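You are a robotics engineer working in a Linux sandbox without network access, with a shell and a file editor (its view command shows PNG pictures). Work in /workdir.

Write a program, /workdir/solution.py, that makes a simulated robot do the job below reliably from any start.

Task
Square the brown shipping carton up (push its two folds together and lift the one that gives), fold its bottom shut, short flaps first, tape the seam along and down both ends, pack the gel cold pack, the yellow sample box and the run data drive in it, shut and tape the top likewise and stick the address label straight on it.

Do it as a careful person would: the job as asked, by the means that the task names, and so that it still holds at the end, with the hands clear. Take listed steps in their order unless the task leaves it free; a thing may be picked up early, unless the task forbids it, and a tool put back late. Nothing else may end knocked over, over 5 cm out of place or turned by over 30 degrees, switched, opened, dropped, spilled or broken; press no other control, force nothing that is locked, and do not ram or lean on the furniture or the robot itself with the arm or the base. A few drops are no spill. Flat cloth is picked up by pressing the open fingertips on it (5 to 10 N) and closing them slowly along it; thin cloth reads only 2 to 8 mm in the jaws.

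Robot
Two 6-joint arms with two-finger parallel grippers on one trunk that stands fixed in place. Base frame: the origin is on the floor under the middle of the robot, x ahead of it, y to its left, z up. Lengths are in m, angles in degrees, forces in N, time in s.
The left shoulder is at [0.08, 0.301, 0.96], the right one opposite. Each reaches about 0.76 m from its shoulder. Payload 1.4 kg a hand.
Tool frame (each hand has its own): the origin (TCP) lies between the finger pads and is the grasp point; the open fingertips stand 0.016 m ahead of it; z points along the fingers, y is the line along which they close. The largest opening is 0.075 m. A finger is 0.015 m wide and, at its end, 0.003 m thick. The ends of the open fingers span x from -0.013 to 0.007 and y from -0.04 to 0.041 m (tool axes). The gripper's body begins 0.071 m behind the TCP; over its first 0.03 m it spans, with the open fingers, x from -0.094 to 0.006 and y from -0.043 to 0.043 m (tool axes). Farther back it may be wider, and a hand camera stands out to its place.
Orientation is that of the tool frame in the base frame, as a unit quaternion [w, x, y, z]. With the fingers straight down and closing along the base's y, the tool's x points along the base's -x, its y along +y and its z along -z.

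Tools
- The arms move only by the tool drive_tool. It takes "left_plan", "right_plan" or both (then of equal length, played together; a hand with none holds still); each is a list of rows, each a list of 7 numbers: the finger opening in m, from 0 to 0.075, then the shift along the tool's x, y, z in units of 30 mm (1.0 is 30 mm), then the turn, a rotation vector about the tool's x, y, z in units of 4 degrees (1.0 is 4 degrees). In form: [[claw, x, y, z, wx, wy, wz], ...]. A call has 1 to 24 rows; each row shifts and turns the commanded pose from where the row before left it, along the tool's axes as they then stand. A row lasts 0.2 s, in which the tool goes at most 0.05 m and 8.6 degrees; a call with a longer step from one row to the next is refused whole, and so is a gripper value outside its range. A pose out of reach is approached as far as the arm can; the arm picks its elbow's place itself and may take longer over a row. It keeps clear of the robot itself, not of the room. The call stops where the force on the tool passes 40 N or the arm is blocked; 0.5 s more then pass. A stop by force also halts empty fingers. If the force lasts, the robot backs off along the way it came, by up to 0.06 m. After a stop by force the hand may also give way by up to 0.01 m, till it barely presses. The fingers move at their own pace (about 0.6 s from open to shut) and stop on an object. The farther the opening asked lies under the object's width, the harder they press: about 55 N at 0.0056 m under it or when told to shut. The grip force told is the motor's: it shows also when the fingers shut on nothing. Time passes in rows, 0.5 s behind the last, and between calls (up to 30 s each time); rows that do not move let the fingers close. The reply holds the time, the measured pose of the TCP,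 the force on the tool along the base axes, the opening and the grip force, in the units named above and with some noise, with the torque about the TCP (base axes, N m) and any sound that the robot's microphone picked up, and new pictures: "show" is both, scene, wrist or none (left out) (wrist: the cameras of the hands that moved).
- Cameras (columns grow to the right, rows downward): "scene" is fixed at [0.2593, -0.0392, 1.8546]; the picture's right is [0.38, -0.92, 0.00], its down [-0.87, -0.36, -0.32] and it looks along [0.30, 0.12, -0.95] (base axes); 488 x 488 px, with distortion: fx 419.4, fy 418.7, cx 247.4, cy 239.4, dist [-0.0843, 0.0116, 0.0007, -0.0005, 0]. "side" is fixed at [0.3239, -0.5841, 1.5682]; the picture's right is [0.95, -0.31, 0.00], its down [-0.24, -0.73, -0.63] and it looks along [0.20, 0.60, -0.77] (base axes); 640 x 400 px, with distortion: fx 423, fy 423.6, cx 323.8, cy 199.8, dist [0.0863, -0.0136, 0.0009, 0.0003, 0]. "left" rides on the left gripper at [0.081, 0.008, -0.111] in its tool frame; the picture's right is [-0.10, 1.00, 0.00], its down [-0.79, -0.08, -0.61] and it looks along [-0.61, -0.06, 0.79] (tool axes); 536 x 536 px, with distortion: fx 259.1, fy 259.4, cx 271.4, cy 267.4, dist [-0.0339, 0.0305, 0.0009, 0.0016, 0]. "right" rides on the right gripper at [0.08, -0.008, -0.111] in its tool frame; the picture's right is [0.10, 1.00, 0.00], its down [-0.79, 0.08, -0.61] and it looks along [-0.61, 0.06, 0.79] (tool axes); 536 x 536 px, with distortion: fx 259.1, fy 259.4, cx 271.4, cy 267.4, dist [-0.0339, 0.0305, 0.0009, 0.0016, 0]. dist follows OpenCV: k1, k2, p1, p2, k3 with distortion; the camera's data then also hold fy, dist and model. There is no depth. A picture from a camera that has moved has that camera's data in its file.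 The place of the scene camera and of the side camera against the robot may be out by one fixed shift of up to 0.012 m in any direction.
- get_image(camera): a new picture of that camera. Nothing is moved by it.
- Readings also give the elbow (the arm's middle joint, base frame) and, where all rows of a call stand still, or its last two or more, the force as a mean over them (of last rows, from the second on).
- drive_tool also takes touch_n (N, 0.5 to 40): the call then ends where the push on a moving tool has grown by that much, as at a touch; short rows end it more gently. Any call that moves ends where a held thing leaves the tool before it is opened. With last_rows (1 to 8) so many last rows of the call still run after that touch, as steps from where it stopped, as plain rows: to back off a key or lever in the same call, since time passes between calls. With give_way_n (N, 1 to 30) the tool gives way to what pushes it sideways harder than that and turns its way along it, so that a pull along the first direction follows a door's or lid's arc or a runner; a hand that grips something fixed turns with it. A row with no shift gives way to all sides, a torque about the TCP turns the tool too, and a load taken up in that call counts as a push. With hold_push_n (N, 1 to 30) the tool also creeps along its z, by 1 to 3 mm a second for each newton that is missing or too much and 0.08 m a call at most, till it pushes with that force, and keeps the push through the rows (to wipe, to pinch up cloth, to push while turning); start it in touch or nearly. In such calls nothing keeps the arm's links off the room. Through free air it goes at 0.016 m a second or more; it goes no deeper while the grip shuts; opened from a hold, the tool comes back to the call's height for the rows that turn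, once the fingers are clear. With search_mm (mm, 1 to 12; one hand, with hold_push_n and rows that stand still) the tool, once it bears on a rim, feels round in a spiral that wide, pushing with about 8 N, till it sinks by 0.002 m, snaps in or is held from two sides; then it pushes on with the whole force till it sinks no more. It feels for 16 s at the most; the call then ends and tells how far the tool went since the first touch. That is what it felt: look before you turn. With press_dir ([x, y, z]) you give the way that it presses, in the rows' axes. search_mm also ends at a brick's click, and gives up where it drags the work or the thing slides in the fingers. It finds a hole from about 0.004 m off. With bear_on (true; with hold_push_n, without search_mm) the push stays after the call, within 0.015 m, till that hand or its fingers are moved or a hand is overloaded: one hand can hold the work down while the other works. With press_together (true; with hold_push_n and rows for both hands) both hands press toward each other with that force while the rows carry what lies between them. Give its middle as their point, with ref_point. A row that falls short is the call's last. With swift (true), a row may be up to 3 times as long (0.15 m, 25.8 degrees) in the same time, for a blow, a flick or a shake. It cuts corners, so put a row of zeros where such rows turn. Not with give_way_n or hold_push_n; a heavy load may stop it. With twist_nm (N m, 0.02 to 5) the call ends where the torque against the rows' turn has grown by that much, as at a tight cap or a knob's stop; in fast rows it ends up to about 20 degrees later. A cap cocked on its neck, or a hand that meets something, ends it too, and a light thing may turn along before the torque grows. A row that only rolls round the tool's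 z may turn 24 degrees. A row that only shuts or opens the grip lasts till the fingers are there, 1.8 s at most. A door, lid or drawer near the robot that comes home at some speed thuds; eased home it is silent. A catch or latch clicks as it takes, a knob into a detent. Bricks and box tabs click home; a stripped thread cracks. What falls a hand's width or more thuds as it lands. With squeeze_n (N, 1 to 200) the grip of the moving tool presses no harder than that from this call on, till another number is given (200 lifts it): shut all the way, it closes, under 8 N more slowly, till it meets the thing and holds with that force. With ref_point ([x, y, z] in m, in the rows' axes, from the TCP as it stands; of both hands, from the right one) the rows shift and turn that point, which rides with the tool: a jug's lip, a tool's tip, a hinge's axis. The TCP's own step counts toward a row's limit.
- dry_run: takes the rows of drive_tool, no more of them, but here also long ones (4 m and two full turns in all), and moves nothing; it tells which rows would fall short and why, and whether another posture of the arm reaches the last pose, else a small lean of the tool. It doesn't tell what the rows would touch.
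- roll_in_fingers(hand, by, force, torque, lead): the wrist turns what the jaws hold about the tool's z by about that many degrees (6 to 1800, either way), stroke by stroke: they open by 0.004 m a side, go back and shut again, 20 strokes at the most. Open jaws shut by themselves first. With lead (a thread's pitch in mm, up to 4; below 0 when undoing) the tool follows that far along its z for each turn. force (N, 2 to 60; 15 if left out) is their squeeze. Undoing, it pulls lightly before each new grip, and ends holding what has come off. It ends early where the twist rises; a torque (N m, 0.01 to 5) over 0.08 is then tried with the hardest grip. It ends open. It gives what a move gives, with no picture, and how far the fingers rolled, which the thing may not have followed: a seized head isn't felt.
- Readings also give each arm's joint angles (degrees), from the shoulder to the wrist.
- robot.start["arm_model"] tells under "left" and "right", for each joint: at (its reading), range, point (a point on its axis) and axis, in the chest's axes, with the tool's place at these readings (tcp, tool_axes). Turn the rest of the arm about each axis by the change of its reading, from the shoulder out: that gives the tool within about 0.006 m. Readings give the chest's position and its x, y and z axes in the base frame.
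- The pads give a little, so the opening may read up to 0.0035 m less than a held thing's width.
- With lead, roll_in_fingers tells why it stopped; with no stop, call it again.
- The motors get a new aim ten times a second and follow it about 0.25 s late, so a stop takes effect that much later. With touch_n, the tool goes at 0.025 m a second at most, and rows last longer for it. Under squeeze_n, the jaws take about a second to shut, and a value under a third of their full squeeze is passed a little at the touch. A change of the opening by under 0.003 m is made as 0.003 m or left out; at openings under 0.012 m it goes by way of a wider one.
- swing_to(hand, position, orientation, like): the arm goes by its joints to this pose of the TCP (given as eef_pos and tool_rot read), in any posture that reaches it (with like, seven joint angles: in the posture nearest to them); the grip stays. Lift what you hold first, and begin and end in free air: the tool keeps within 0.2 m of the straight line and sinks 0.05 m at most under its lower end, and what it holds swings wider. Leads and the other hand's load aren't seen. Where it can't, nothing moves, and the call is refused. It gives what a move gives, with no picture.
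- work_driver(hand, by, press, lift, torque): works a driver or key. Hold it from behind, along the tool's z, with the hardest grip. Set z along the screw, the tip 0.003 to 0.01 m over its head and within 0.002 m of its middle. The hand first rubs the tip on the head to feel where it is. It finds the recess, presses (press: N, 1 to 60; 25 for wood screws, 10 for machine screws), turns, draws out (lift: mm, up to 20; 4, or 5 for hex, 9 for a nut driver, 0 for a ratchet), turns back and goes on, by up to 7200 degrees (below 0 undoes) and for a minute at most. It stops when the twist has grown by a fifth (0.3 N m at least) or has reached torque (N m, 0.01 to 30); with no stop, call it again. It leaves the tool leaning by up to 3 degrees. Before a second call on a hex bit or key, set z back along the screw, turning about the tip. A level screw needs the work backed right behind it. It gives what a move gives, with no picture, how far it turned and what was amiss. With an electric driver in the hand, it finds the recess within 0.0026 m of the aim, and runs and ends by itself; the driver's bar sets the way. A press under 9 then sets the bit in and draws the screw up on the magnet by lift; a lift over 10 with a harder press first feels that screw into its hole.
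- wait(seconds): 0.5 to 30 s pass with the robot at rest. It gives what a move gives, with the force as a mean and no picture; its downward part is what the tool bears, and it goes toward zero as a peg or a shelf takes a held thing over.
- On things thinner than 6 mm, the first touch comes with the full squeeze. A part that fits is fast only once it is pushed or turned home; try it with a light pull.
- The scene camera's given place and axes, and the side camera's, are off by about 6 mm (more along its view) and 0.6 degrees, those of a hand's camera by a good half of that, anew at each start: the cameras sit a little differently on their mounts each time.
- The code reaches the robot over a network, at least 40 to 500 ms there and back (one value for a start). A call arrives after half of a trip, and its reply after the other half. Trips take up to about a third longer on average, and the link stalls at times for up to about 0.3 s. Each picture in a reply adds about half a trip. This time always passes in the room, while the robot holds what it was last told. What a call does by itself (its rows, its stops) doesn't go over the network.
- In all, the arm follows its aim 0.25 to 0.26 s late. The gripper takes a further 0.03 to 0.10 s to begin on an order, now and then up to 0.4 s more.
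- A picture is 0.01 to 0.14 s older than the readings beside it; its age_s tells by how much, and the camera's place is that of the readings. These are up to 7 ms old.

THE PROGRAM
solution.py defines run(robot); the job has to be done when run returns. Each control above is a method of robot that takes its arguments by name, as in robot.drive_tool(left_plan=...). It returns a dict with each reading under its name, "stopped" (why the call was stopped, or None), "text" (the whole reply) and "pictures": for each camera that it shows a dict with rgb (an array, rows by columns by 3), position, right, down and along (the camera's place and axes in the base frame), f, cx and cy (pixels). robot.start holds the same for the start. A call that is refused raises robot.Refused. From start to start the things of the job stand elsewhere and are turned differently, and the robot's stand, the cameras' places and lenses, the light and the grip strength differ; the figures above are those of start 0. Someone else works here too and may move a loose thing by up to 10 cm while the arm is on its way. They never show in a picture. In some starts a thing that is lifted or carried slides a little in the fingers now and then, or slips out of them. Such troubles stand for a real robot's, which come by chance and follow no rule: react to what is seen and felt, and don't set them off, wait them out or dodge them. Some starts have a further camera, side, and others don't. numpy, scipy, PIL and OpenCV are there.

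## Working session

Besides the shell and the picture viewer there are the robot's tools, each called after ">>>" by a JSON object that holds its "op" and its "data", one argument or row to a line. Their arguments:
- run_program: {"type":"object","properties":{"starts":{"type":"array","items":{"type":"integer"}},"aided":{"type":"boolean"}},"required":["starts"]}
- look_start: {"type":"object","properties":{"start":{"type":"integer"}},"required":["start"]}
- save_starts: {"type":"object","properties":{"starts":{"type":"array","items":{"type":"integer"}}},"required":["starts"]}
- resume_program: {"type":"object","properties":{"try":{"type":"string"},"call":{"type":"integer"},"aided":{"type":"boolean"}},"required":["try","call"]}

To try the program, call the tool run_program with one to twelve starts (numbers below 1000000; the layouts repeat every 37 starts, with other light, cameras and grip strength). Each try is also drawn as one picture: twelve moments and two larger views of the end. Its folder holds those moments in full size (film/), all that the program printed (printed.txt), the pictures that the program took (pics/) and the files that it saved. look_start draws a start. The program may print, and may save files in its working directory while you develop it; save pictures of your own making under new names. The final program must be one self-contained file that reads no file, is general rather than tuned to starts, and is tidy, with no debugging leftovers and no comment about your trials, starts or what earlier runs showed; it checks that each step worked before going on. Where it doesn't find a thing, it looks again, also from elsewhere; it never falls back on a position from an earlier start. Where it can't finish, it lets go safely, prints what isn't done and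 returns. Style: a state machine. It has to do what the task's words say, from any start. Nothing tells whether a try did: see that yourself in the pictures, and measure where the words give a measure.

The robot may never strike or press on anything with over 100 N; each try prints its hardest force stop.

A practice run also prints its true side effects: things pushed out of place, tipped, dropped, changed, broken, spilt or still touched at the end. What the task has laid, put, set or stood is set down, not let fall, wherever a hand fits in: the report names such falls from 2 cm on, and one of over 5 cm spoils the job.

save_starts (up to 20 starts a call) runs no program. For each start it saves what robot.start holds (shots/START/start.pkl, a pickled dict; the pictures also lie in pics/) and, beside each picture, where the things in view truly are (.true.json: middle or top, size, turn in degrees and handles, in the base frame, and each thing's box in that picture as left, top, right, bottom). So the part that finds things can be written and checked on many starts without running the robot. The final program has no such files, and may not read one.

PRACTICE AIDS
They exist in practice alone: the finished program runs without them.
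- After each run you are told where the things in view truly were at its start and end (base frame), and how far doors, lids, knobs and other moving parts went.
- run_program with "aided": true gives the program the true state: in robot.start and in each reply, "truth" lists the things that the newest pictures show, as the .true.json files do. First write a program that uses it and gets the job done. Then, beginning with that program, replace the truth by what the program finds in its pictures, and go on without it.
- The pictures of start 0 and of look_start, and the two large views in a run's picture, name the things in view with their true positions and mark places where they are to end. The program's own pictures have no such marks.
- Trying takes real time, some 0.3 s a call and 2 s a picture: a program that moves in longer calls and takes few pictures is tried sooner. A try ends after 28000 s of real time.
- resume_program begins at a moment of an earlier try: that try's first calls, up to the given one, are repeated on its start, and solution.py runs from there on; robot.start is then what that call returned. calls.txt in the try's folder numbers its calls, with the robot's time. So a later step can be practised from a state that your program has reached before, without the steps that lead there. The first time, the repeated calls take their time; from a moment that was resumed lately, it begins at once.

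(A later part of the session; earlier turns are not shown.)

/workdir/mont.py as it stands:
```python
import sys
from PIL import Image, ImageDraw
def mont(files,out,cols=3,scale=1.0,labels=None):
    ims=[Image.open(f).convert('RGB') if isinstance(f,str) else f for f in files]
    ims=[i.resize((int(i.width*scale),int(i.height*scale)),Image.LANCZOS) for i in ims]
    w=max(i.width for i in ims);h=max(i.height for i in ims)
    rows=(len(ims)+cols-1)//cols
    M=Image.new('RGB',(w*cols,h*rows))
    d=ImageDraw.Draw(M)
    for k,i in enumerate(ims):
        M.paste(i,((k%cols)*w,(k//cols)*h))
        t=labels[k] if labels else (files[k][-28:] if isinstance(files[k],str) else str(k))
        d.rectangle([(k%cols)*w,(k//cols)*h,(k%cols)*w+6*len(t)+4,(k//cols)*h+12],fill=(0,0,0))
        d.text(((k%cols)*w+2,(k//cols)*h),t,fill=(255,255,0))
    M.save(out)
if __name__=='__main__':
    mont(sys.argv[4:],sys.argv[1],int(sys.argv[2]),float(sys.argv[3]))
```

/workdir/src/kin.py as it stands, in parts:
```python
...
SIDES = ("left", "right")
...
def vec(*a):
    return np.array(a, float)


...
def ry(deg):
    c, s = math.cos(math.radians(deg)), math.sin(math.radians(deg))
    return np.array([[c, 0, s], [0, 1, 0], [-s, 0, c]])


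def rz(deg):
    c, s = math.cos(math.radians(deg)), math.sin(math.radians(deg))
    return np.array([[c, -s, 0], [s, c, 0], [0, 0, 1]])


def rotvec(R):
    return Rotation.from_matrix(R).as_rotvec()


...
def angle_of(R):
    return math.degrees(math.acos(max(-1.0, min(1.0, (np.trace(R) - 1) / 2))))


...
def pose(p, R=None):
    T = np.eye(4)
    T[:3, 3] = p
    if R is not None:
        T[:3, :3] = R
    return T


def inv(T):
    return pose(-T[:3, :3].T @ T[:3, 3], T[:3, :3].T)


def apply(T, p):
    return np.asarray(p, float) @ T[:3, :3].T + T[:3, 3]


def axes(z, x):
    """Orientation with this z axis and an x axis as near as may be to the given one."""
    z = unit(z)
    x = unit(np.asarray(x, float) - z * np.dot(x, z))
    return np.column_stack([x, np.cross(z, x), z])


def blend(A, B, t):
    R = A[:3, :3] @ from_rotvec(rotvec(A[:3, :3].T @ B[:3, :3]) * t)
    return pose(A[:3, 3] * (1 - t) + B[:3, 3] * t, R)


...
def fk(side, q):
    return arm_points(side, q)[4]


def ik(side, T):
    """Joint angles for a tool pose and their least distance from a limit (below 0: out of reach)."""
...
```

View /workdir/v/a.png

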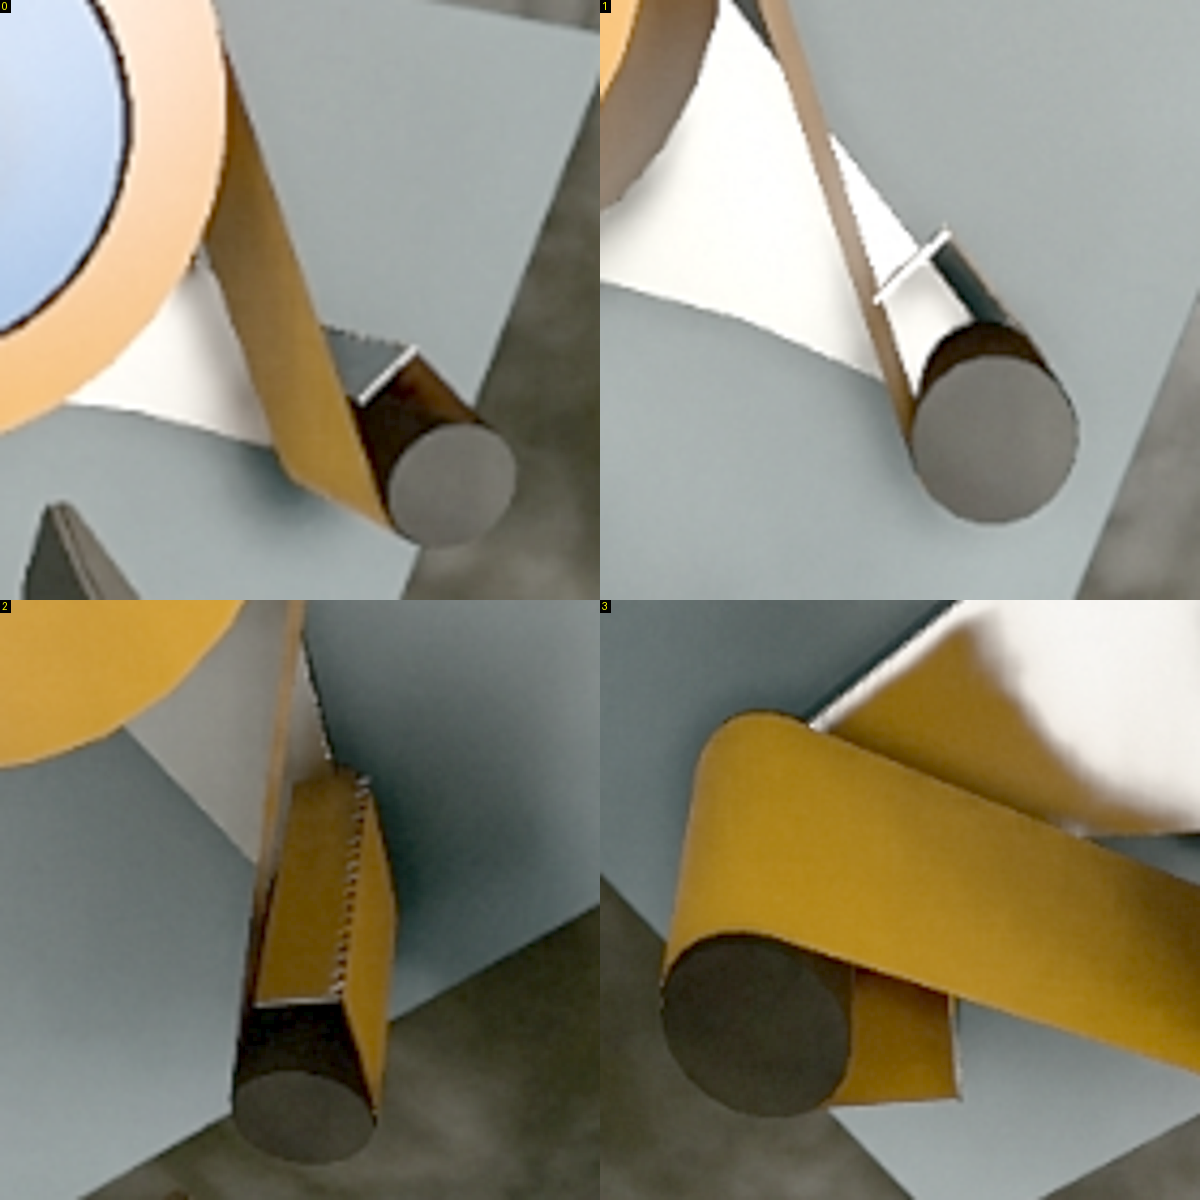

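View /workdir/v/b.png

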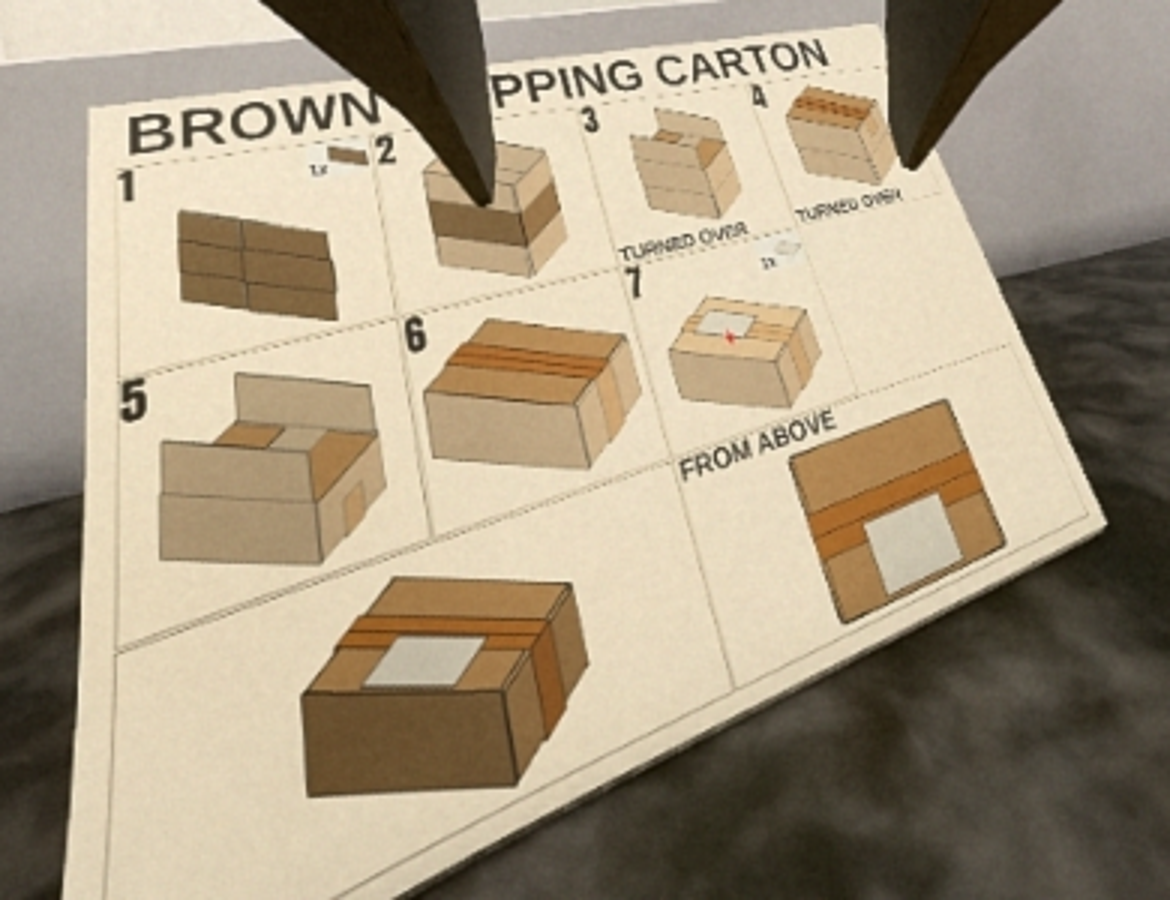

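```bash
cd /workdir
cat > src/x0.py <<'E'

import json, pickle, time
from PIL import Image
LOG = open('log.txt', 'w')
def log(*a):
    print(*[np.round(x, 3).tolist() if isinstance(x, np.ndarray) else (round(x, 3) if isinstance(x, float) else x) for x in a], file=LOG, flush=True)

def read_pose(r, side):
    w, x, y, z = r[side + "_tool_rot"]
    return pose(r[side + "_eef_pos"], Rotation.from_quat([x, y, z, w]).as_matrix())

def read_q(r, side):
    return np.delete(np.array(r[side + "_joint angles"], float), 2)

class Rig:
    def __init__(s, robot):
        s.robot = robot; s.r = robot.start; s.n = 0
        s.cmd = {k: read_pose(s.r, k) for k in SIDES}
        s.claw = {k: 0.075 for k in SIDES}
        s.T = {}; s.take(s.r); s.npic = 0
    def take(s, r):
        for t in r.get('truth', []): s.T[t['name'].replace('brown shipping carton ', '')] = t
    def at(s, side): return read_pose(s.r, side)
    def rows(s, side, poses):
        out = []; T = s.cmd[side]
        for P in poses:
            D = inv(T) @ P
            out.append([s.claw[side], *(D[:3, 3] / 0.03), *(np.degrees(rotvec(D[:3, :3])) / 4)])
            T = P
        s.cmd[side] = T
        return [[float(v) for v in r] for r in out]
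    def play(s, paths, **kw):
        n = max(len(p) for p in paths.values())
        paths = {k: list(p) + [p[-1]] * (n - len(p)) for k, p in paths.items()}
        for k, p in paths.items():
            m = [ik(k, T)[1] for T in p]
            if min(m) < 1: log('!! margin', k, float(min(m)), ik(k, p[int(np.argmin(m))])[0].round())
        for i in range(0, n, 24):
            s.r = s.robot.drive_tool(**{k + '_plan': s.rows(k, p[i:i + 24]) for k, p in paths.items()}, **kw)
            s.n += 1; s.take(s.r)
            extra = [l for l in s.r['text'].split('\n') if not l.startswith(('time', 'left_', 'right_', 'chest')) and 'allow a turn' not in l]
            if extra or s.r['stopped']: log('  >>', s.r['stopped'], extra)
            if s.r['stopped'] or any('out of reach' in l for l in extra):
                for k in paths: s.cmd[k] = s.at(k)
                return False
        return True
    def stat(s, tag=''):
        log(tag, 'call', s.n, 't', s.r['time'], *[x for k in SIDES for x in (k[0], s.at(k)[:3, 3], 'e', ((s.at(k) - s.cmd[k])[:3, 3] * 1000).round(), 'F', np.array(s.r[k + '_wrist_force']).round(), 'w', s.r[k + '_grip_width'])])
    def go(s, **targets):
        qs = {k: (ik(k, s.cmd[k])[0], ik(k, T)[0]) for k, T in targets.items()}
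        n = 1
        while True:
            P = {k: [s.cmd[k]] + [fk(k, a + (b - a) * i / n) for i in range(1, n + 1)] for k, (a, b) in qs.items()}
            if all(np.linalg.norm((inv(a) @ b)[:3, 3]) < 0.04 and angle_of((inv(a) @ b)[:3, :3]) < 8 for p in P.values() for a, b in zip(p, p[1:])): break
            n += 1
        return s.play({k: p[1:] for k, p in P.items()})
    def line(s, step=0.02, turn=6, opts={}, **targets):
        """targets: pose or list of poses (equal count), straight between them"""
        targets = {k: (v if isinstance(v, list) else [v]) for k, v in targets.items()}
        P = {k: [] for k in targets}; cur = dict(s.cmd)
        for j in range(max(len(v) for v in targets.values())):
            nxt = {k: v[min(j, len(v) - 1)] for k, v in targets.items()}
            n = max(max(math.ceil(np.linalg.norm((nxt[k] - cur[k])[:3, 3]) / step - 1e-6), math.ceil(angle_of(cur[k][:3, :3].T @ nxt[k][:3, :3]) / turn - 1e-6), 1) for k in nxt)
            for k in nxt:
                P[k] += [blend(cur[k], nxt[k], i / n) for i in range(1, n + 1)]; cur[k] = nxt[k]
        return s.play(P, **opts)
    def grip(s, side, w, **kw):
        s.claw[side] = w
        return s.play({side: [s.cmd[side]] * 2}, **kw)
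    def pic(s, *cams):
        out = []
        for c in cams:
            r = s.robot.get_image(camera=c); s.n += 1; s.take(r); out.append(r['pictures'][c])
            p = r['pictures'][c]; s.npic += 1
            Image.fromarray(p['rgb']).save('p%03d_%s.png' % (s.npic, c))
            pickle.dump(dict({k: v for k, v in p.items() if k != 'rgb'}, r={k: v for k, v in s.r.items() if k not in ('pictures', 'arm_model')}, T=s.T, cmd=s.cmd), open('p%03d_%s.pkl' % (s.npic, c), 'wb'))
        return out
    def box(s, tag=''):
        T = s.T; c = T.get('brown shipping carton', {})
        f = lambda n: T[n]['now'] if n in T else None
        log('  BOX', tag, c.get('centre'), c.get('yaw'), c.get('tilt'), 'walls', [f(n + ' wall') for n in ('right', 'back', 'left')], 'bot', [f(n + ' bottom flap') for n in ('left', 'right', 'front', 'back')], 'top', [f(n + ' top flap') for n in ('left', 'right', 'front', 'back')])
    def flat(s):
        c = s.T['brown shipping carton']; a = s.T['back wall']['axis']
        return pose([c['centre'][0], c['centre'][1], 0.74], rz(c['yaw'] + 90))

def moved(T, d): return pose(T[:3, 3] + np.array(d, float), T[:3, :3])
def tipat(p, R, off=(0, 0, 0.016)): return pose(np.array(p, float) - R @ np.array(off, float), R)
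def tool(yaw, pitch, roll=0): return rz(yaw) @ ry(180 - pitch) @ rz(roll)
CAM = {'left': pose([0.081, 0.008, -0.111], axes([-0.61, -0.06, 0.79], [-0.10, 1.0, 0])), 'right': pose([0.08, -0.008, -0.111], axes([-0.61, 0.06, 0.79], [0.10, 1.0, 0]))}
E
cat > src/e1.py <<'E'

def run(robot):
    g = Rig(robot); F = g.flat(); log(F); g.box()
    # both hands: jaws open along the folds, straight finger edge (tool +x) toward the carton
    RL = F[:3, :3] @ rz(90) @ ry(180 + 15); RR = F[:3, :3] @ rz(-90) @ ry(180 + 5)
    L = lambda y, z, R=RL: tipat(apply(F, [0, y, z]), R)
    Rr = lambda y, z, R=RR: tipat(apply(F, [0, y, z]), R)
    g.go(left=L(0.14, 0.12), right=Rr(-0.305, 0.12)); g.stat('over')
    g.pic('left', 'right')
    g.line(left=L(0.14, 0.02), right=Rr(-0.305, 0.02)); g.stat('low')
    g.line(left=L(0.14, -0.015), step=0.003, opts=dict(touch_n=5)); g.stat('touchL')
    g.play({'left': [g.cmd['left']] * 2}); g.stat('still')
    g.line(right=Rr(-0.305, -0.015), step=0.003, opts=dict(touch_n=5)); g.stat('touchR')
    g.pic('left', 'right', 'scene'); g.box()
    g.line(left=moved(g.cmd['left'], -0.012 * F[:3, 1]), right=moved(g.cmd['right'], 0.008 * F[:3, 1] + vec(0, 0, 0.003)), step=0.004); g.stat('close'); g.box()
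    z0 = g.cmd['right'][2, 3] - Rr(0, 0)[2, 3]
    for a in (8, 15, 22, 30, 40, 50, 60, 75, 90, 105, 115):
        y = -0.12 - 0.17 * math.cos(math.radians(a)) - 0.006 + 0.006; z = 0.17 * math.sin(math.radians(a)) - 0.006 - min(a, 40) / 40 * 0.015
        g.line(right=Rr(y, z0 + max(z, 0)), step=0.006); g.stat(a); g.box()
        if a in (15, 30, 60, 90, 115): g.pic('scene', 'side'); g.box()
    g.line(right=moved(g.cmd['right'], -0.12 * F[:3, 1]), step=0.01); g.pic('scene', 'side'); g.box()
    robot.wait(seconds=10); g.pic('scene'); g.box()
E
cat > b.sh <<'E'
#!/bin/sh
cd /workdir; cat src/kin.py src/x0.py "$@" > solution.py; python3 -m py_compile solution.py
E
chmod +x b.sh; ./b.sh src/e1.py
```

```text
(no output)
```

>>> {"op": "run_program", "data": {
  "starts": [30],
  "aided": true
}}

```text
start 30: the program ran to its end; ended at 46 s after 37 calls; force stops 0; side effects: none; picture: runs/005_start30/film.png
truly, at the start (base frame, m): brown shipping carton middle [0.444, 0.11, 0.742], turned -94.0 degrees; gel cold pack middle [0.444, 0.357, 0.757], turned 18.0 degrees; brown shipping carton inside top [0.399, 0.113, 0.828], turned -94.0 degrees; yellow sample box middle [0.426, 0.448, 0.765], turned 14.0 degrees; run data drive middle [0.409, 0.538, 0.754], turned 10.0 degrees; address label middle [0.361, -0.408, 0.821], turned -94.0 degrees; brown shipping carton back bottom flap middle [0.338, -0.053, 0.752], turned to 0.0 degrees (shut 90.0, open 0.0); brown shipping carton front bottom flap middle [0.35, 0.116, 0.742], turned to 0.0 degrees (shut 90.0, open 0.0); brown shipping carton back wall middle [0.432, -0.059, 0.752], turned to 178.0 degrees (shut 90.0, open 0.0); brown shipping carton left bottom flap middle [0.356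, 0.151, 0.749], turned to 0.0 degrees (shut 90.0, open 0.0); brown shipping carton left wall middle [0.446, 0.145, 0.749], turned to 2.0 degrees (shut 90.0, open 0.0); outgoing goods board middle [0.426, 0.448, 0.742], turned 11.0 degrees; brown shipping carton back top flap middle [0.526, -0.066, 0.752], turned to 0.0 degrees (shut 90.0, open 0.0); blue tape gun middle [0.416, -0.257, 0.774], turned 6.0 degrees; brown shipping carton front top flap middle [0.537, 0.104, 0.742], turned to 0.0 degrees (shut 90.0, open 0.0); brown shipping carton left top flap middle [0.536, 0.139, 0.749], turned to 0.0 degrees (shut 90.0, open 0.0)
truly, at the end (base frame, m): brown shipping carton middle [0.443, 0.111, 0.742], turned -94.0 degrees; gel cold pack middle [0.444, 0.357, 0.757], turned 18.0 degrees; brown shipping carton inside top [0.399, 0.114, 0.828], turned -94.0 degrees; yellow sample box middle [0.426, 0.448, 0.765], turned 14.0 degrees; run data drive middle [0.409, 0.538, 0.754], turned 10.0 degrees; address label middle [0.361, -0.408, 0.821], turned -94.0 degrees; brown shipping carton left wall middle [0.445, 0.146, 0.749], turned to 2.0 degrees (shut 90.0, open 0.0); brown shipping carton left top flap middle [0.535, 0.14, 0.749], turned to 0.0 degrees (shut 90.0, open 0.0); brown shipping carton left bottom flap middle [0.356, 0.152, 0.749], turned to 0.0 degrees (shut 90.0, open 0.0); brown shipping carton front top flap middle [0.537, 0.105, 0.742], turned to 0.0 degrees (shut 90.0, open 0.0); brown shipping carton front bottom flap middle [0.35, 0.117, 0.742], turned to 0.0 degrees (shut 90.0, open 0.0); blue tape gun middle [0.412, -0.243, 0.774], turned -11.0 degrees; outgoing goods board middle [0.426, 0.448, 0.742], turned 11.0 degrees; brown shipping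 carton back wall middle [0.432, -0.059, 0.752], turned to 178.0 degrees (shut 90.0, open 0.0); brown shipping carton back top flap middle [0.526, -0.065, 0.752], turned to 0.0 degrees (shut 90.0, open 0.0); brown shipping carton back bottom flap middle [0.339, -0.053, 0.752], turned to 0.0 degrees (shut 90.0, open 0.0)
truly, parts that move: brown shipping carton back bottom flap turns from 90 (shut) to 0 (open) degrees: 0 at the start, 0 to 0 on the way, 0 at the end; brown shipping carton front bottom flap turns from 90 (shut) to 0 (open) degrees: 0 at the start, 0 to 0 on the way, 0 at the end; brown shipping carton back wall turns from 90 (shut) to 0 (open) degrees: 178 at the start, 178 to 178 on the way, 178 at the end; brown shipping carton left bottom flap turns from 90 (shut) to 0 (open) degrees: 0 at the start, 0 to 0 on the way, 0 at the end; brown shipping carton left wall turns from 90 (shut) to 0 (open) degrees: 2 at the start, 2 to 2 on the way, 2 at the end; brown shipping carton back top flap turns from 90 (shut) to 0 (open) degrees: 0 at the start, 0 to 0 on the way, 0 at the end; brown shipping carton front top flap turns from 90 (shut) to 0 (open) degrees: 0 at the start, 0 to 0 on the way, 0 at the end; brown shipping carton left top flap turns from 90 (shut) to 0 (open) degrees: 0 at the start, 0 to 0 on the way, 0 at the end
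```

```bash
cd /workdir; ls runs/005_start30 runs/005_start30/*/ | tr '\n' ' ' | cut -c1-900; cat runs/005_start30/log.txt | cut -c1-260 | head -22; cat > m.sh <<'E'
#!/bin/bash
# m.sh run cols scale ids...   (ids: numbers of my own pictures, or a camera name for all of it)
cd /workdir; d=$(ls -d runs/$1_*); c=$2; s=$3; shift 3; f=""
for i in "$@"; do if [[ $i =~ ^[0-9]+$ ]]; then f="$f $(ls $d/p$(printf %03d $i)_*.png)"; else f="$f $(ls $d/p[0-9]*_$i.png)"; fi; done
python3 mont.py v/a.png $c $s $f
E
chmod +x m.sh; ./m.sh 005 3 0.8 1 2 3 4 5 7
```

```text
runs/005_start30: calls.txt film film.png log.txt p001_left.pkl p001_left.png p002_right.pkl p002_right.png p003_left.pkl p003_left.png p004_right.pkl p004_right.png p005_scene.pkl p005_scene.png p006_scene.pkl p006_scene.png p007_side.pkl p007_side.png p008_scene.pkl p008_scene.png p009_side.pkl p009_side.png p010_scene.pkl p010_scene.png p011_side.pkl p011_side.png p012_scene.pkl p012_scene.png p013_side.pkl p013_side.png p014_scene.pkl p014_scene.png p015_side.pkl p015_side.png p016_scene.pkl p016_scene.png p017_side.pkl p017_side.png p018_scene.pkl p018_scene.png pics printed.txt solution.py  runs/005_start30/film/: 00_0s.png 01_5s.png 02_11s.png 03_17s.png 04_20s.png 05_25s.png 06_26s.png 07_29s.png 08_31s.png 09_46s.png 10_46s.png 11_46s.png  runs/005_start30/pics/: 000_left.json 000_left.png 000_right.json 000_right.png 000_scene.json 000_scene.png 000_side.json 000_side.png 002_l
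[[0.998, 0.07, 0.0, 0.444], [-0.07, 0.998, 0.0, 0.11], [0.0, 0.0, 1.0, 0.74], [0.0, 0.0, 0.0, 1.0]]
  BOX  [0.444, 0.11, 0.742] -94.0 0 walls [None, 178.0, 2.0] bot [0.0, None, 0.0, 0.0] top [0.0, None, 0.0, 0.0]
over call 1 t 3.0 l [0.45, 0.255, 0.878] e [-4.0, 1.0, 2.0] F [-5.0, 0.0, -0.0] w 0.075 r [0.424, -0.196, 0.873] e [2.0, -0.0, -3.0] F [-0.0, 1.0, -1.0] w 0.075
low call 4 t 5.4 l [0.457, 0.255, 0.782] e [3.0, 2.0, 7.0] F [1.0, 0.0, 0.0] w 0.075 r [0.437, -0.186, 0.8] e [15.0, 10.0, 24.0] F [-2.0, -1.0, 9.0] w 0.075
  >> stopped in row 12 (left hand): the force on the tool changed by as much as was asked; the commanded pose now lies on the row's line, as far along as the tool got ["stopped in row 12 (left hand): the force on the tool changed by as much as was asked; the c
touchL call 5 t 8.6 l [0.457, 0.256, 0.757] e [0.0, 0.0, 0.0] F [0.0, -0.0, 0.0] w 0.075 r [0.438, -0.184, 0.801] e [15.0, 12.0, 25.0] F [-0.0, -1.0, 1.0] w 0.075
still call 6 t 9.6 l [0.457, 0.256, 0.757] e [0.0, 0.0, 0.0] F [1.0, -0.0, 0.0] w 0.075 r [0.438, -0.184, 0.801] e [15.0, 12.0, 25.0] F [-0.0, -0.0, 0.0] w 0.075
  >> stopped in row 6 (right hand): the force on the tool changed by as much as was asked; the commanded pose now lies on the row's line, as far along as the tool got ["stopped in row 6 (right hand): the force on the tool changed by as much as was asked; the c
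touchR call 7 t 11.3 l [0.457, 0.256, 0.757] e [0.0, -0.0, 0.0] F [0.0, 0.0, 2.0] w 0.075 r [0.442, -0.18, 0.8] e [0.0, 0.0, 0.0] F [1.0, -1.0, -1.0] w 0.075
  BOX  [0.443, 0.111, 0.742] -94.0 0 walls [None, 178.0, 2.0] bot [0.0, None, 0.0, 0.0] top [0.0, None, 0.0, 0.0]
close call 11 t 13.6 l [0.457, 0.245, 0.757] e [1.0, 1.0, 0.0] F [2.0, 0.0, 0.0] w 0.075 r [0.441, -0.175, 0.8] e [-2.0, -3.0, -4.0] F [-0.0, 0.0, 0.0] w 0.075
  BOX  [0.443, 0.111, 0.742] -94.0 0 walls [None, 178.0, 2.0] bot [0.0, None, 0.0, 0.0] top [0.0, None, 0.0, 0.0]
8 call 12 t 15.2 l [0.457, 0.245, 0.757] e [1.0, 1.0, 0.0] F [3.0, 1.0, 1.0] w 0.075 r [0.419, -0.181, 0.811] e [-4.0, -2.0, -7.0] F [0.0, -0.0, -2.0] w 0.075
  BOX  [0.443, 0.111, 0.742] -94.0 0 walls [None, 178.0, 2.0] bot [0.0, None, 0.0, 0.0] top [0.0, None, 0.0, 0.0]
15 call 13 t 16.6 l [0.457, 0.245, 0.757] e [1.0, 1.0, 0.0] F [2.0, 0.0, -1.0] w 0.075 r [0.419, -0.178, 0.828] e [-5.0, -3.0, -7.0] F [-0.0, -0.0, -1.0] w 0.075
  BOX  [0.443, 0.111, 0.742] -94.0 0 walls [None, 178.0, 2.0] bot [0.0, None, 0.0, 0.0] top [0.0, None, 0.0, 0.0]
  BOX  [0.443, 0.111, 0.742] -94.0 0 walls [None, 178.0, 2.0] bot [0.0, None, 0.0, 0.0] top [0.0, None, 0.0, 0.0]
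22 call 16 t 18.6 l [0.457, 0.245, 0.757] e [1.0, 1.0, 0.0] F [2.0, 1.0, 0.0] w 0.075 r [0.419, -0.17, 0.845] e [-5.0, -1.0, -8.0] F [-0.0, 0.0, -1.0] w 0.075
  BOX  [0.443, 0.111, 0.742] -94.0 0 walls [None, 178.0, 2.0] bot [0.0, None, 0.0, 0.0] top [0.0, None, 0.0, 0.0]
30 call 17 t 20.0 l [0.457, 0.245, 0.757] e [1.0, 1.0, 0.0] F [3.0, 0.0, -1.0] w 0.075 r [0.421, -0.16, 0.864] e [-5.0, -2.0, -7.0] F [-0.0, -1.0, -1.0] w 0.075
  BOX  [0.443, 0.111, 0.742] -94.0 0 walls [None, 178.0, 2.0] bot [0.0, None, 0.0, 0.0] top [0.0, None, 0.0, 0.0]
  BOX  [0.443, 0.111, 0.742] -94.0 0 walls [None, 178.0, 2.0] bot [0.0, None, 0.0, 0.0] top [0.0, None, 0.0, 0.0]
```

View /workdir/v/a.png

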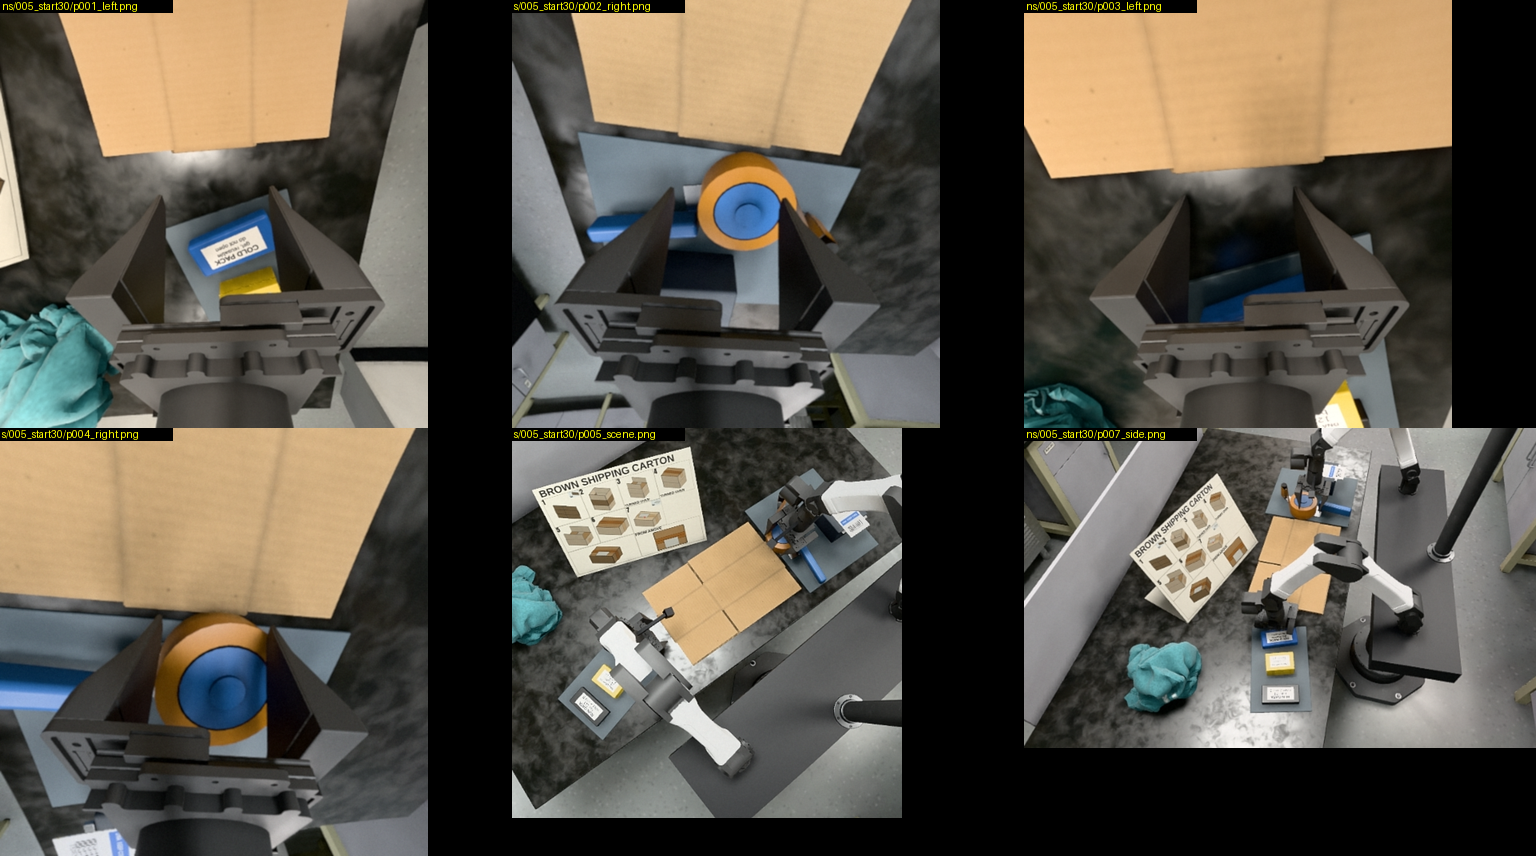

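```bash
cd /workdir; grep ">>" runs/005_start30/log.txt | head -1; cat > src/cam.py <<'E'


class Camera:
    """A picture with its lens and its place in the base frame."""

    def __init__(self, pic):
        self.rgb = np.asarray(pic["rgb"])
        self.h, self.w = self.rgb.shape[:2]
        R = np.column_stack([pic["right"], pic["down"], pic["along"]]).astype(float)
        u, _, vt = np.linalg.svd(R)
        self.T = pose(np.asarray(pic["position"], float), u @ vt)
        self.K = np.array([[pic["f"], 0, pic["cx"]], [0, pic.get("fy", pic["f"]), pic["cy"]], [0, 0, 1.0]])
        self.dist = np.asarray(pic.get("dist", np.zeros(5)), float)

    def project(self, points, T=None):
        """Pixels of base-frame points, and which of them lie inside the picture."""
        p = apply(inv(self.T if T is None else T), points)
        z = np.maximum(p[..., 2], 1e-4)
        x, y = np.clip(p[..., 0] / z, -3, 3), np.clip(p[..., 1] / z, -3, 3)
        k1, k2, p1, p2, k3 = self.dist
        r2 = x * x + y * y
        gain = 1 + r2 * (k1 + r2 * (k2 + r2 * k3))
        u = self.K[0, 0] * (x * gain + 2 * p1 * x * y + p2 * (r2 + 2 * x * x)) + self.K[0, 2]
        v = self.K[1, 1] * (y * gain + p1 * (r2 + 2 * y * y) + 2 * p2 * x * y) + self.K[1, 2]
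        widest = 1.5 * (self.w ** 2 + self.h ** 2) / (2 * self.K[0, 0]) ** 2
        seen = (p[..., 2] > 0.01) & (r2 < widest) & (u >= 0) & (v >= 0) & (u <= self.w - 1) & (v <= self.h - 1)
        return np.stack([u, v], -1), seen

    def rays(self, pixels):
        pixels = np.asarray(pixels, float).reshape(-1, 1, 2)
        n = cv2.undistortPoints(pixels, self.K, self.dist).reshape(-1, 2)
        d = np.column_stack([n, np.ones(len(n))]) @ self.T[:3, :3].T
        return d / np.linalg.norm(d, axis=1, keepdims=True)

    def on_level(self, pixels, z):
        d = self.rays(pixels)
        return self.T[:3, 3] + d * ((z - self.T[2, 3]) / d[:, 2])[:, None]

    def sample(self, points, image=None):
        """Colours at a two-dimensional array of points."""
        uv, seen = self.project(points)
        uv = np.clip(uv, -10, 2000).astype(np.float32)
        return cv2.remap(self.rgb if image is None else image, uv[..., 0], uv[..., 1], cv2.INTER_LINEAR), seen
E
cat > ortho.py <<'E'
exec(open('src/kin.py').read()+open('src/cam.py').read())
import pickle,sys
from mont import *
def ortho(pic,z=0.74,res=0.003,x=(0.15,0.95),y=(-0.65,0.75)):
    X,Y=np.meshgrid(np.arange(x[1],x[0],-res),np.arange(y[1],y[0],-res),indexing='ij')
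    im,seen=Camera(pic).sample(np.stack([X,Y,np.full_like(X,z)],-1))
    im=im*seen[...,None].astype('uint8')
    for v in np.arange(0.2,x[1],0.1): cv2.line(im,(0,int((x[1]-v)/res)),(8,int((x[1]-v)/res)),(255,0,0))
    for v in np.arange(0.2,x[1],0.1):
        for w in np.arange(-0.6,y[1],0.1): cv2.circle(im,(int((y[1]-w)/res),int((x[1]-v)/res)),2 if abs(w)<1e-6 else 1,(255,0,0) if abs(v-0.5)>1e-6 else (0,255,0),-1)
    return Image.fromarray(im)
if __name__=='__main__':
    S=[int(a) for a in sys.argv[1:]]
    ims=[]
    for s in S:
        p=pickle.load(open(f'shots/{s}/start.pkl','rb'))['pictures']
        c=min(('scene','side'),key=lambda c:p[c]['along'][2])
        ims.append(ortho(p[c],res=0.0035))
    mont(ims,'v/a.png',4,1,[str(s) for s in S])
E
python3 ortho.py 0 1 2 3 4 5 6 7 8 9 10 11 12 13 14 16 21 22 23 24 28 29 32 35
```

```text
  >> stopped in row 12 (left hand): the force on the tool changed by as much as was asked; the commanded pose now lies on the row's line, as far along as the tool got ["stopped in row 12 (left hand): the force on the tool changed by as much as was asked; the commanded pose now lies on the row's line, as far along as the tool got"]
```

View /workdir/v/a.png

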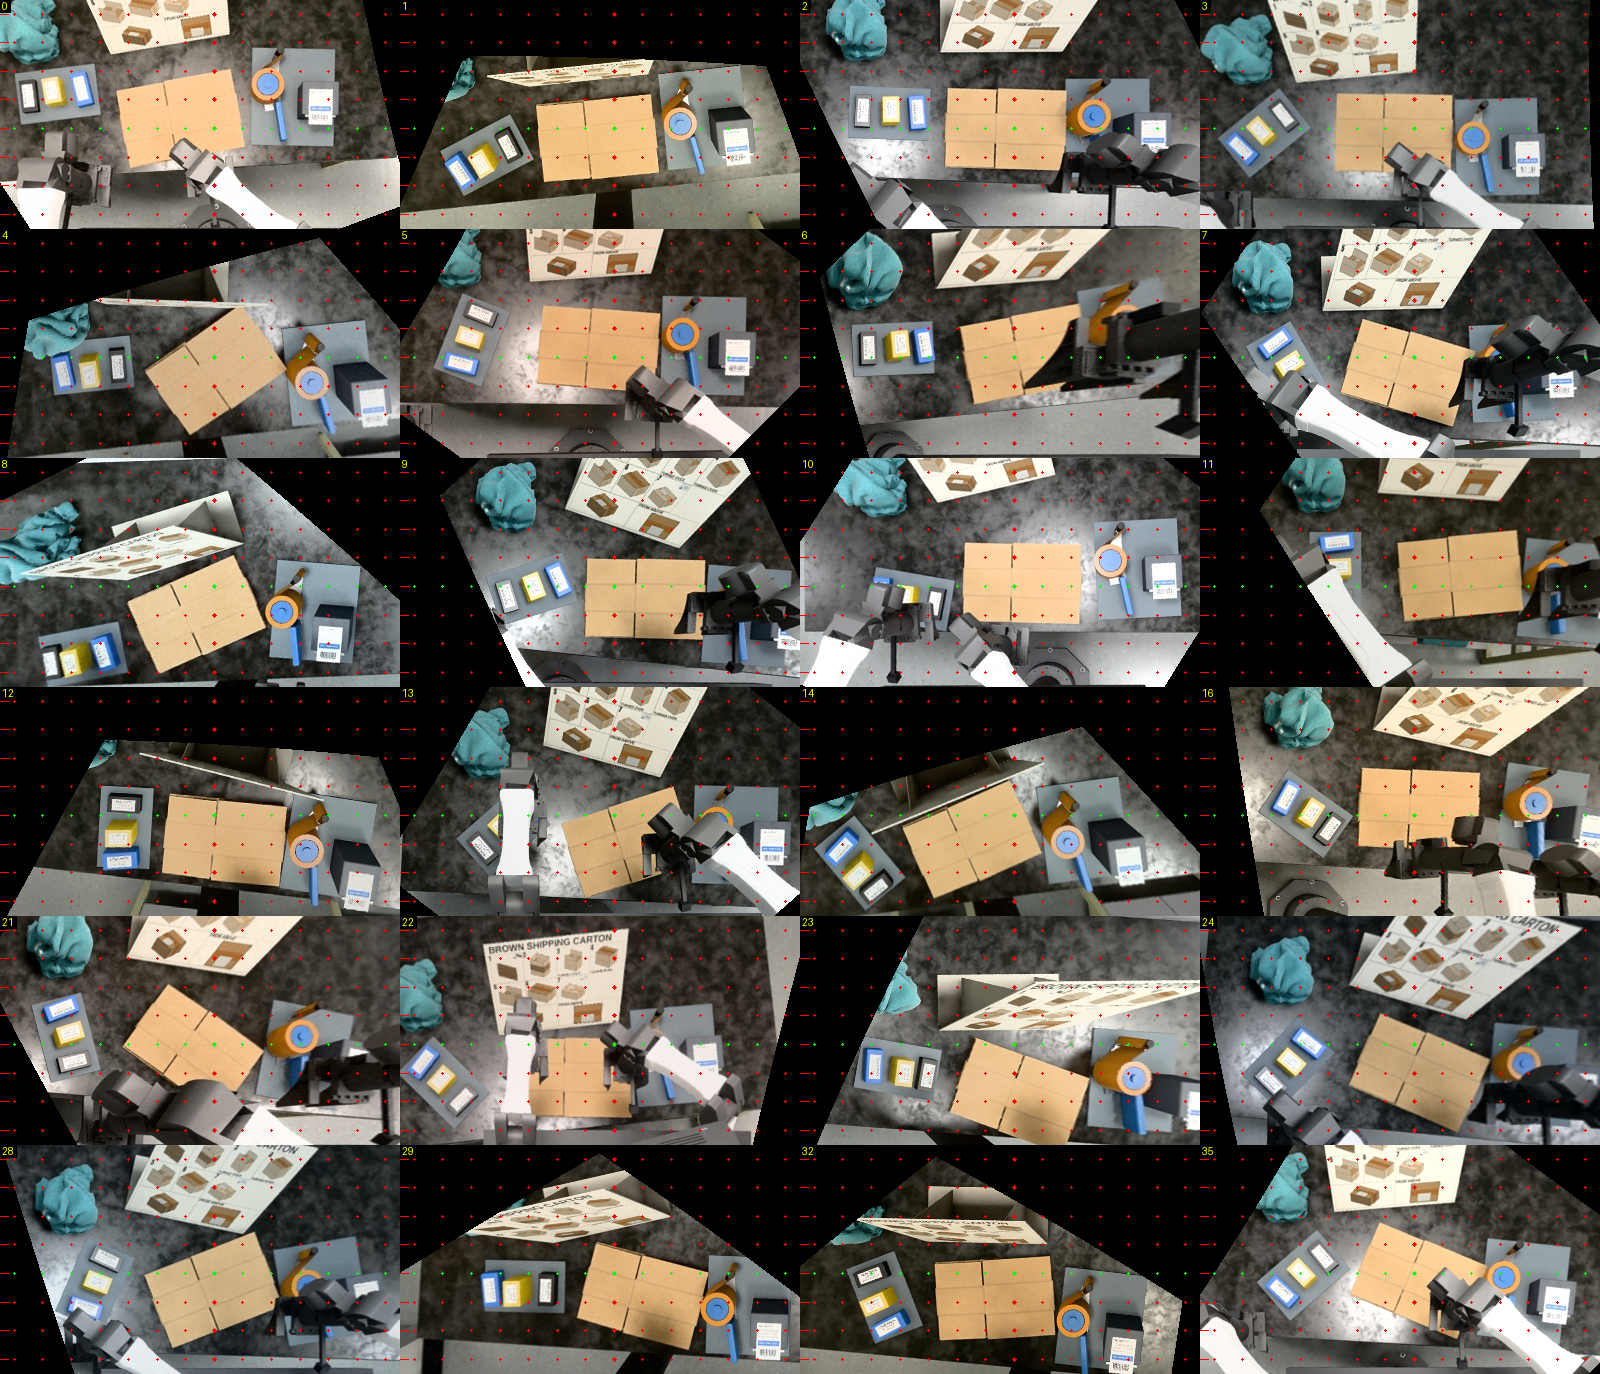

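```bash
cd /workdir; python3 - <<'E'
s=open('src/x0.py').read()
s=s.replace("""            if extra or s.r['stopped']: log('  >>', s.r['stopped'], extra)
            if s.r['stopped'] or any('out of reach' in l for l in extra):
                for k in paths: s.cmd[k] = s.at(k)
                return False""","""            if extra: log('  >>', [e[:200] for e in extra])
            if s.r['stopped'] or any('out of reach' in l for l in extra):
                import re
                m = re.search(r'row (\\d+)', s.r['stopped'] or ' '.join(extra)); j = i + int(m.group(1)) - 1 if m else i
                for k, p in paths.items():
                    if s.r['stopped'] and "on the row's line" in s.r['stopped']:
                        a, b = (p[j - 1] if j else first[k]), p[j]; d = (b - a)[:3, 3]
                        t = np.dot((s.at(k) - a)[:3, 3], d) / max(d @ d, 1e-12)
                        s.cmd[k] = pose(a[:3, 3] + t * d, blend(a, b, min(1, max(0, t)))[:3, :3])
                    else: s.cmd[k] = s.at(k)
                return False""")
s=s.replace("        for i in range(0, n, 24):\n            s.r =","        first = dict(s.cmd)\n        for i in range(0, n, 24):\n            s.r =")
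s=s.replace("def moved(","def shifted(F, d): return F @ pose(d)\ndef moved(")
open('src/x0.py','w').write(s)
E
cat > src/e1.py <<'E'

def run(robot):
    g = Rig(robot); F = g.flat(); log(F); g.box()
    RL = F[:3, :3] @ rz(90) @ ry(180 - 5); RR = F[:3, :3] @ rz(-90) @ ry(180 - 5)
    RL = F[:3, :3] @ rz(90) @ ry(180 + 15)
    L = lambda y, z, R=RL: tipat(apply(F, [0, y, z]), R)
    Rr = lambda y, z, R=RR: tipat(apply(F, [0, y, z]), R)
    g.go(left=L(0.05, 0.10), right=Rr(-0.25, 0.15))
    g.line(left=L(0.05, 0.03)); g.line(left=L(0.05, -0.006), step=0.006); g.stat('press')
    g.line(left=L(0.13, -0.006), step=0.01); g.stat('drag')
    g.line(left=L(0.13, 0.06)); g.pic('scene'); g.box(); F = g.flat()
    g.line(left=L(0.14, 0.04), right=Rr(-0.305, 0.04)); g.stat('low')
    g.line(left=L(0.14, -0.003), right=Rr(-0.305, 0.001), step=0.006); g.stat('down')
    g.pic('left', 'right', 'scene'); g.box()
    g.line(left=L(0.127, -0.003), right=Rr(-0.297, 0.001), step=0.004); g.stat('close'); g.box()
    g.line(right=Rr(-0.287, 0.001), step=0.004); g.stat('close'); g.box()
    for a in (8, 15, 22, 30, 40, 50, 60, 75, 90, 105, 115):
        y = -0.12 - 0.17 * math.cos(math.radians(a)) + 0.003; z = 0.17 * math.sin(math.radians(a)) - 0.006 - min(a, 40) / 40 * 0.015
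        g.line(right=Rr(y, max(z, 0)), step=0.006); g.stat(a); g.box()
        if a in (15, 30, 60, 90, 115): g.pic('scene', 'side'); g.box()
    g.line(right=moved(g.cmd['right'], -0.12 * F[:3, 1]), step=0.01); g.pic('scene', 'side'); g.box()
    robot.wait(seconds=10); g.pic('scene'); g.box()
E
./b.sh src/e1.py
```

```text
(no output)
```

>>> {"op": "run_program", "data": {
  "starts": [3],
  "aided": true
}}

```text
start 3: the program ran to its end; ended at 60 s after 39 calls; force stops 0; side effects: parcel left is still touched; picture: runs/006_start3/film.png
truly, at the start (base frame, m): brown shipping carton middle [0.489, 0.168, 0.742], turned -91.0 degrees; gel cold pack middle [0.426, 0.609, 0.757], turned -134.0 degrees; brown shipping carton inside top [0.444, 0.168, 0.828], turned -91.0 degrees; yellow sample box middle [0.485, 0.538, 0.765], turned -137.0 degrees; run data drive middle [0.544, 0.467, 0.754], turned -141.0 degrees; address label middle [0.391, -0.358, 0.821], turned -88.0 degrees; brown shipping carton back bottom flap middle [0.392, -0.001, 0.752], turned to 0.0 degrees (shut 90.0, open 0.0); brown shipping carton right bottom flap middle [0.396, -0.036, 0.745], turned to -0.0 degrees (shut 90.0, open 0.0); brown shipping carton front bottom flap middle [0.395, 0.169, 0.742], turned to 0.0 degrees (shut 90.0, open 0.0); brown shipping carton back wall middle [0.486, -0.002, 0.752], turned to 178.0 degrees (shut 90.0, open 0.0); brown shipping carton left bottom flap middle [0.399, 0.204, 0.749], turned to 0.0 degrees (shut 90.0, open 0.0); blue tape gun middle [0.43, -0.203, 0.774], turned 12.0 degrees; brown shipping carton left wall middle [0.489, 0.203, 0.749], turned to 2.0 degrees (shut 90.0, open 0.0); brown shipping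 carton back top flap middle [0.58, -0.004, 0.752], turned to 0.0 degrees (shut 90.0, open 0.0); outgoing goods board middle [0.485, 0.538, 0.742], turned -140.0 degrees; brown shipping carton front top flap middle [0.583, 0.166, 0.742], turned to 0.0 degrees (shut 90.0, open 0.0)
truly, at the end (base frame, m): brown shipping carton middle [0.495, 0.208, 0.742], turned -91.0 degrees; gel cold pack middle [0.426, 0.609, 0.757], turned -134.0 degrees; brown shipping carton inside top [0.451, 0.209, 0.828], turned -91.0 degrees; yellow sample box middle [0.485, 0.538, 0.765], turned -137.0 degrees; run data drive middle [0.544, 0.467, 0.754], turned -141.0 degrees; address label middle [0.391, -0.358, 0.821], turned -88.0 degrees; brown shipping carton left wall middle [0.496, 0.243, 0.749], turned to 2.0 degrees (shut 90.0, open 0.0); blue tape gun middle [0.43, -0.203, 0.774], turned 12.0 degrees; brown shipping carton left top flap middle [0.585, 0.242, 0.749], turned to 0.0 degrees (shut 90.0, open 0.0); brown shipping carton left bottom flap middle [0.406, 0.244, 0.749], turned to 0.0 degrees (shut 90.0, open 0.0); brown shipping carton front top flap middle [0.589, 0.207, 0.742], turned to 0.0 degrees (shut 90.0, open 0.0); brown shipping carton front bottom flap middle [0.401, 0.209, 0.742], turned to -0.0 degrees (shut 90.0, open 0.0); packing tool board middle [0.444, -0.281, 0.742], turned -88.0 degrees; brown shipping carton back wall middle [0.493, 0.038, 0.752], turned to 178.0 degrees (shut 90.0, open 0.0); outgoing goods board middle [0.485, 0.538, 0.742], turned -140.0 degrees; brown shipping carton back top flap middle [0.587, 0.037, 0.752], turned to 0.0 degrees (shut 90.0, open 0.0)
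truly, parts that move: brown shipping carton back bottom flap turns from 90 (shut) to 0 (open) degrees: 0 at the start, 0 to 0 on the way, 0 at the end; brown shipping carton right bottom flap turns from 90 (shut) to 0 (open) degrees: -0 at the start, -0 to -0 on the way, -0 at the end; brown shipping carton front bottom flap turns from 90 (shut) to 0 (open) degrees: 0 at the start, 0 to 0 on the way, -0 at the end; brown shipping carton back wall turns from 90 (shut) to 0 (open) degrees: 178 at the start, 178 to 178 on the way, 178 at the end; brown shipping carton left bottom flap turns from 90 (shut) to 0 (open) degrees: 0 at the start, 0 to 0 on the way, 0 at the end; brown shipping carton left wall turns from 90 (shut) to 0 (open) degrees: 2 at the start, 2 to 2 on the way, 2 at the end; brown shipping carton back top flap turns from 90 (shut) to 0 (open) degrees: 0 at the start, 0 to 0 on the way, 0 at the end; brown shipping carton front top flap turns from 90 (shut) to 0 (open) degrees: 0 at the start, 0 to 0 on the way, 0 at the end
```

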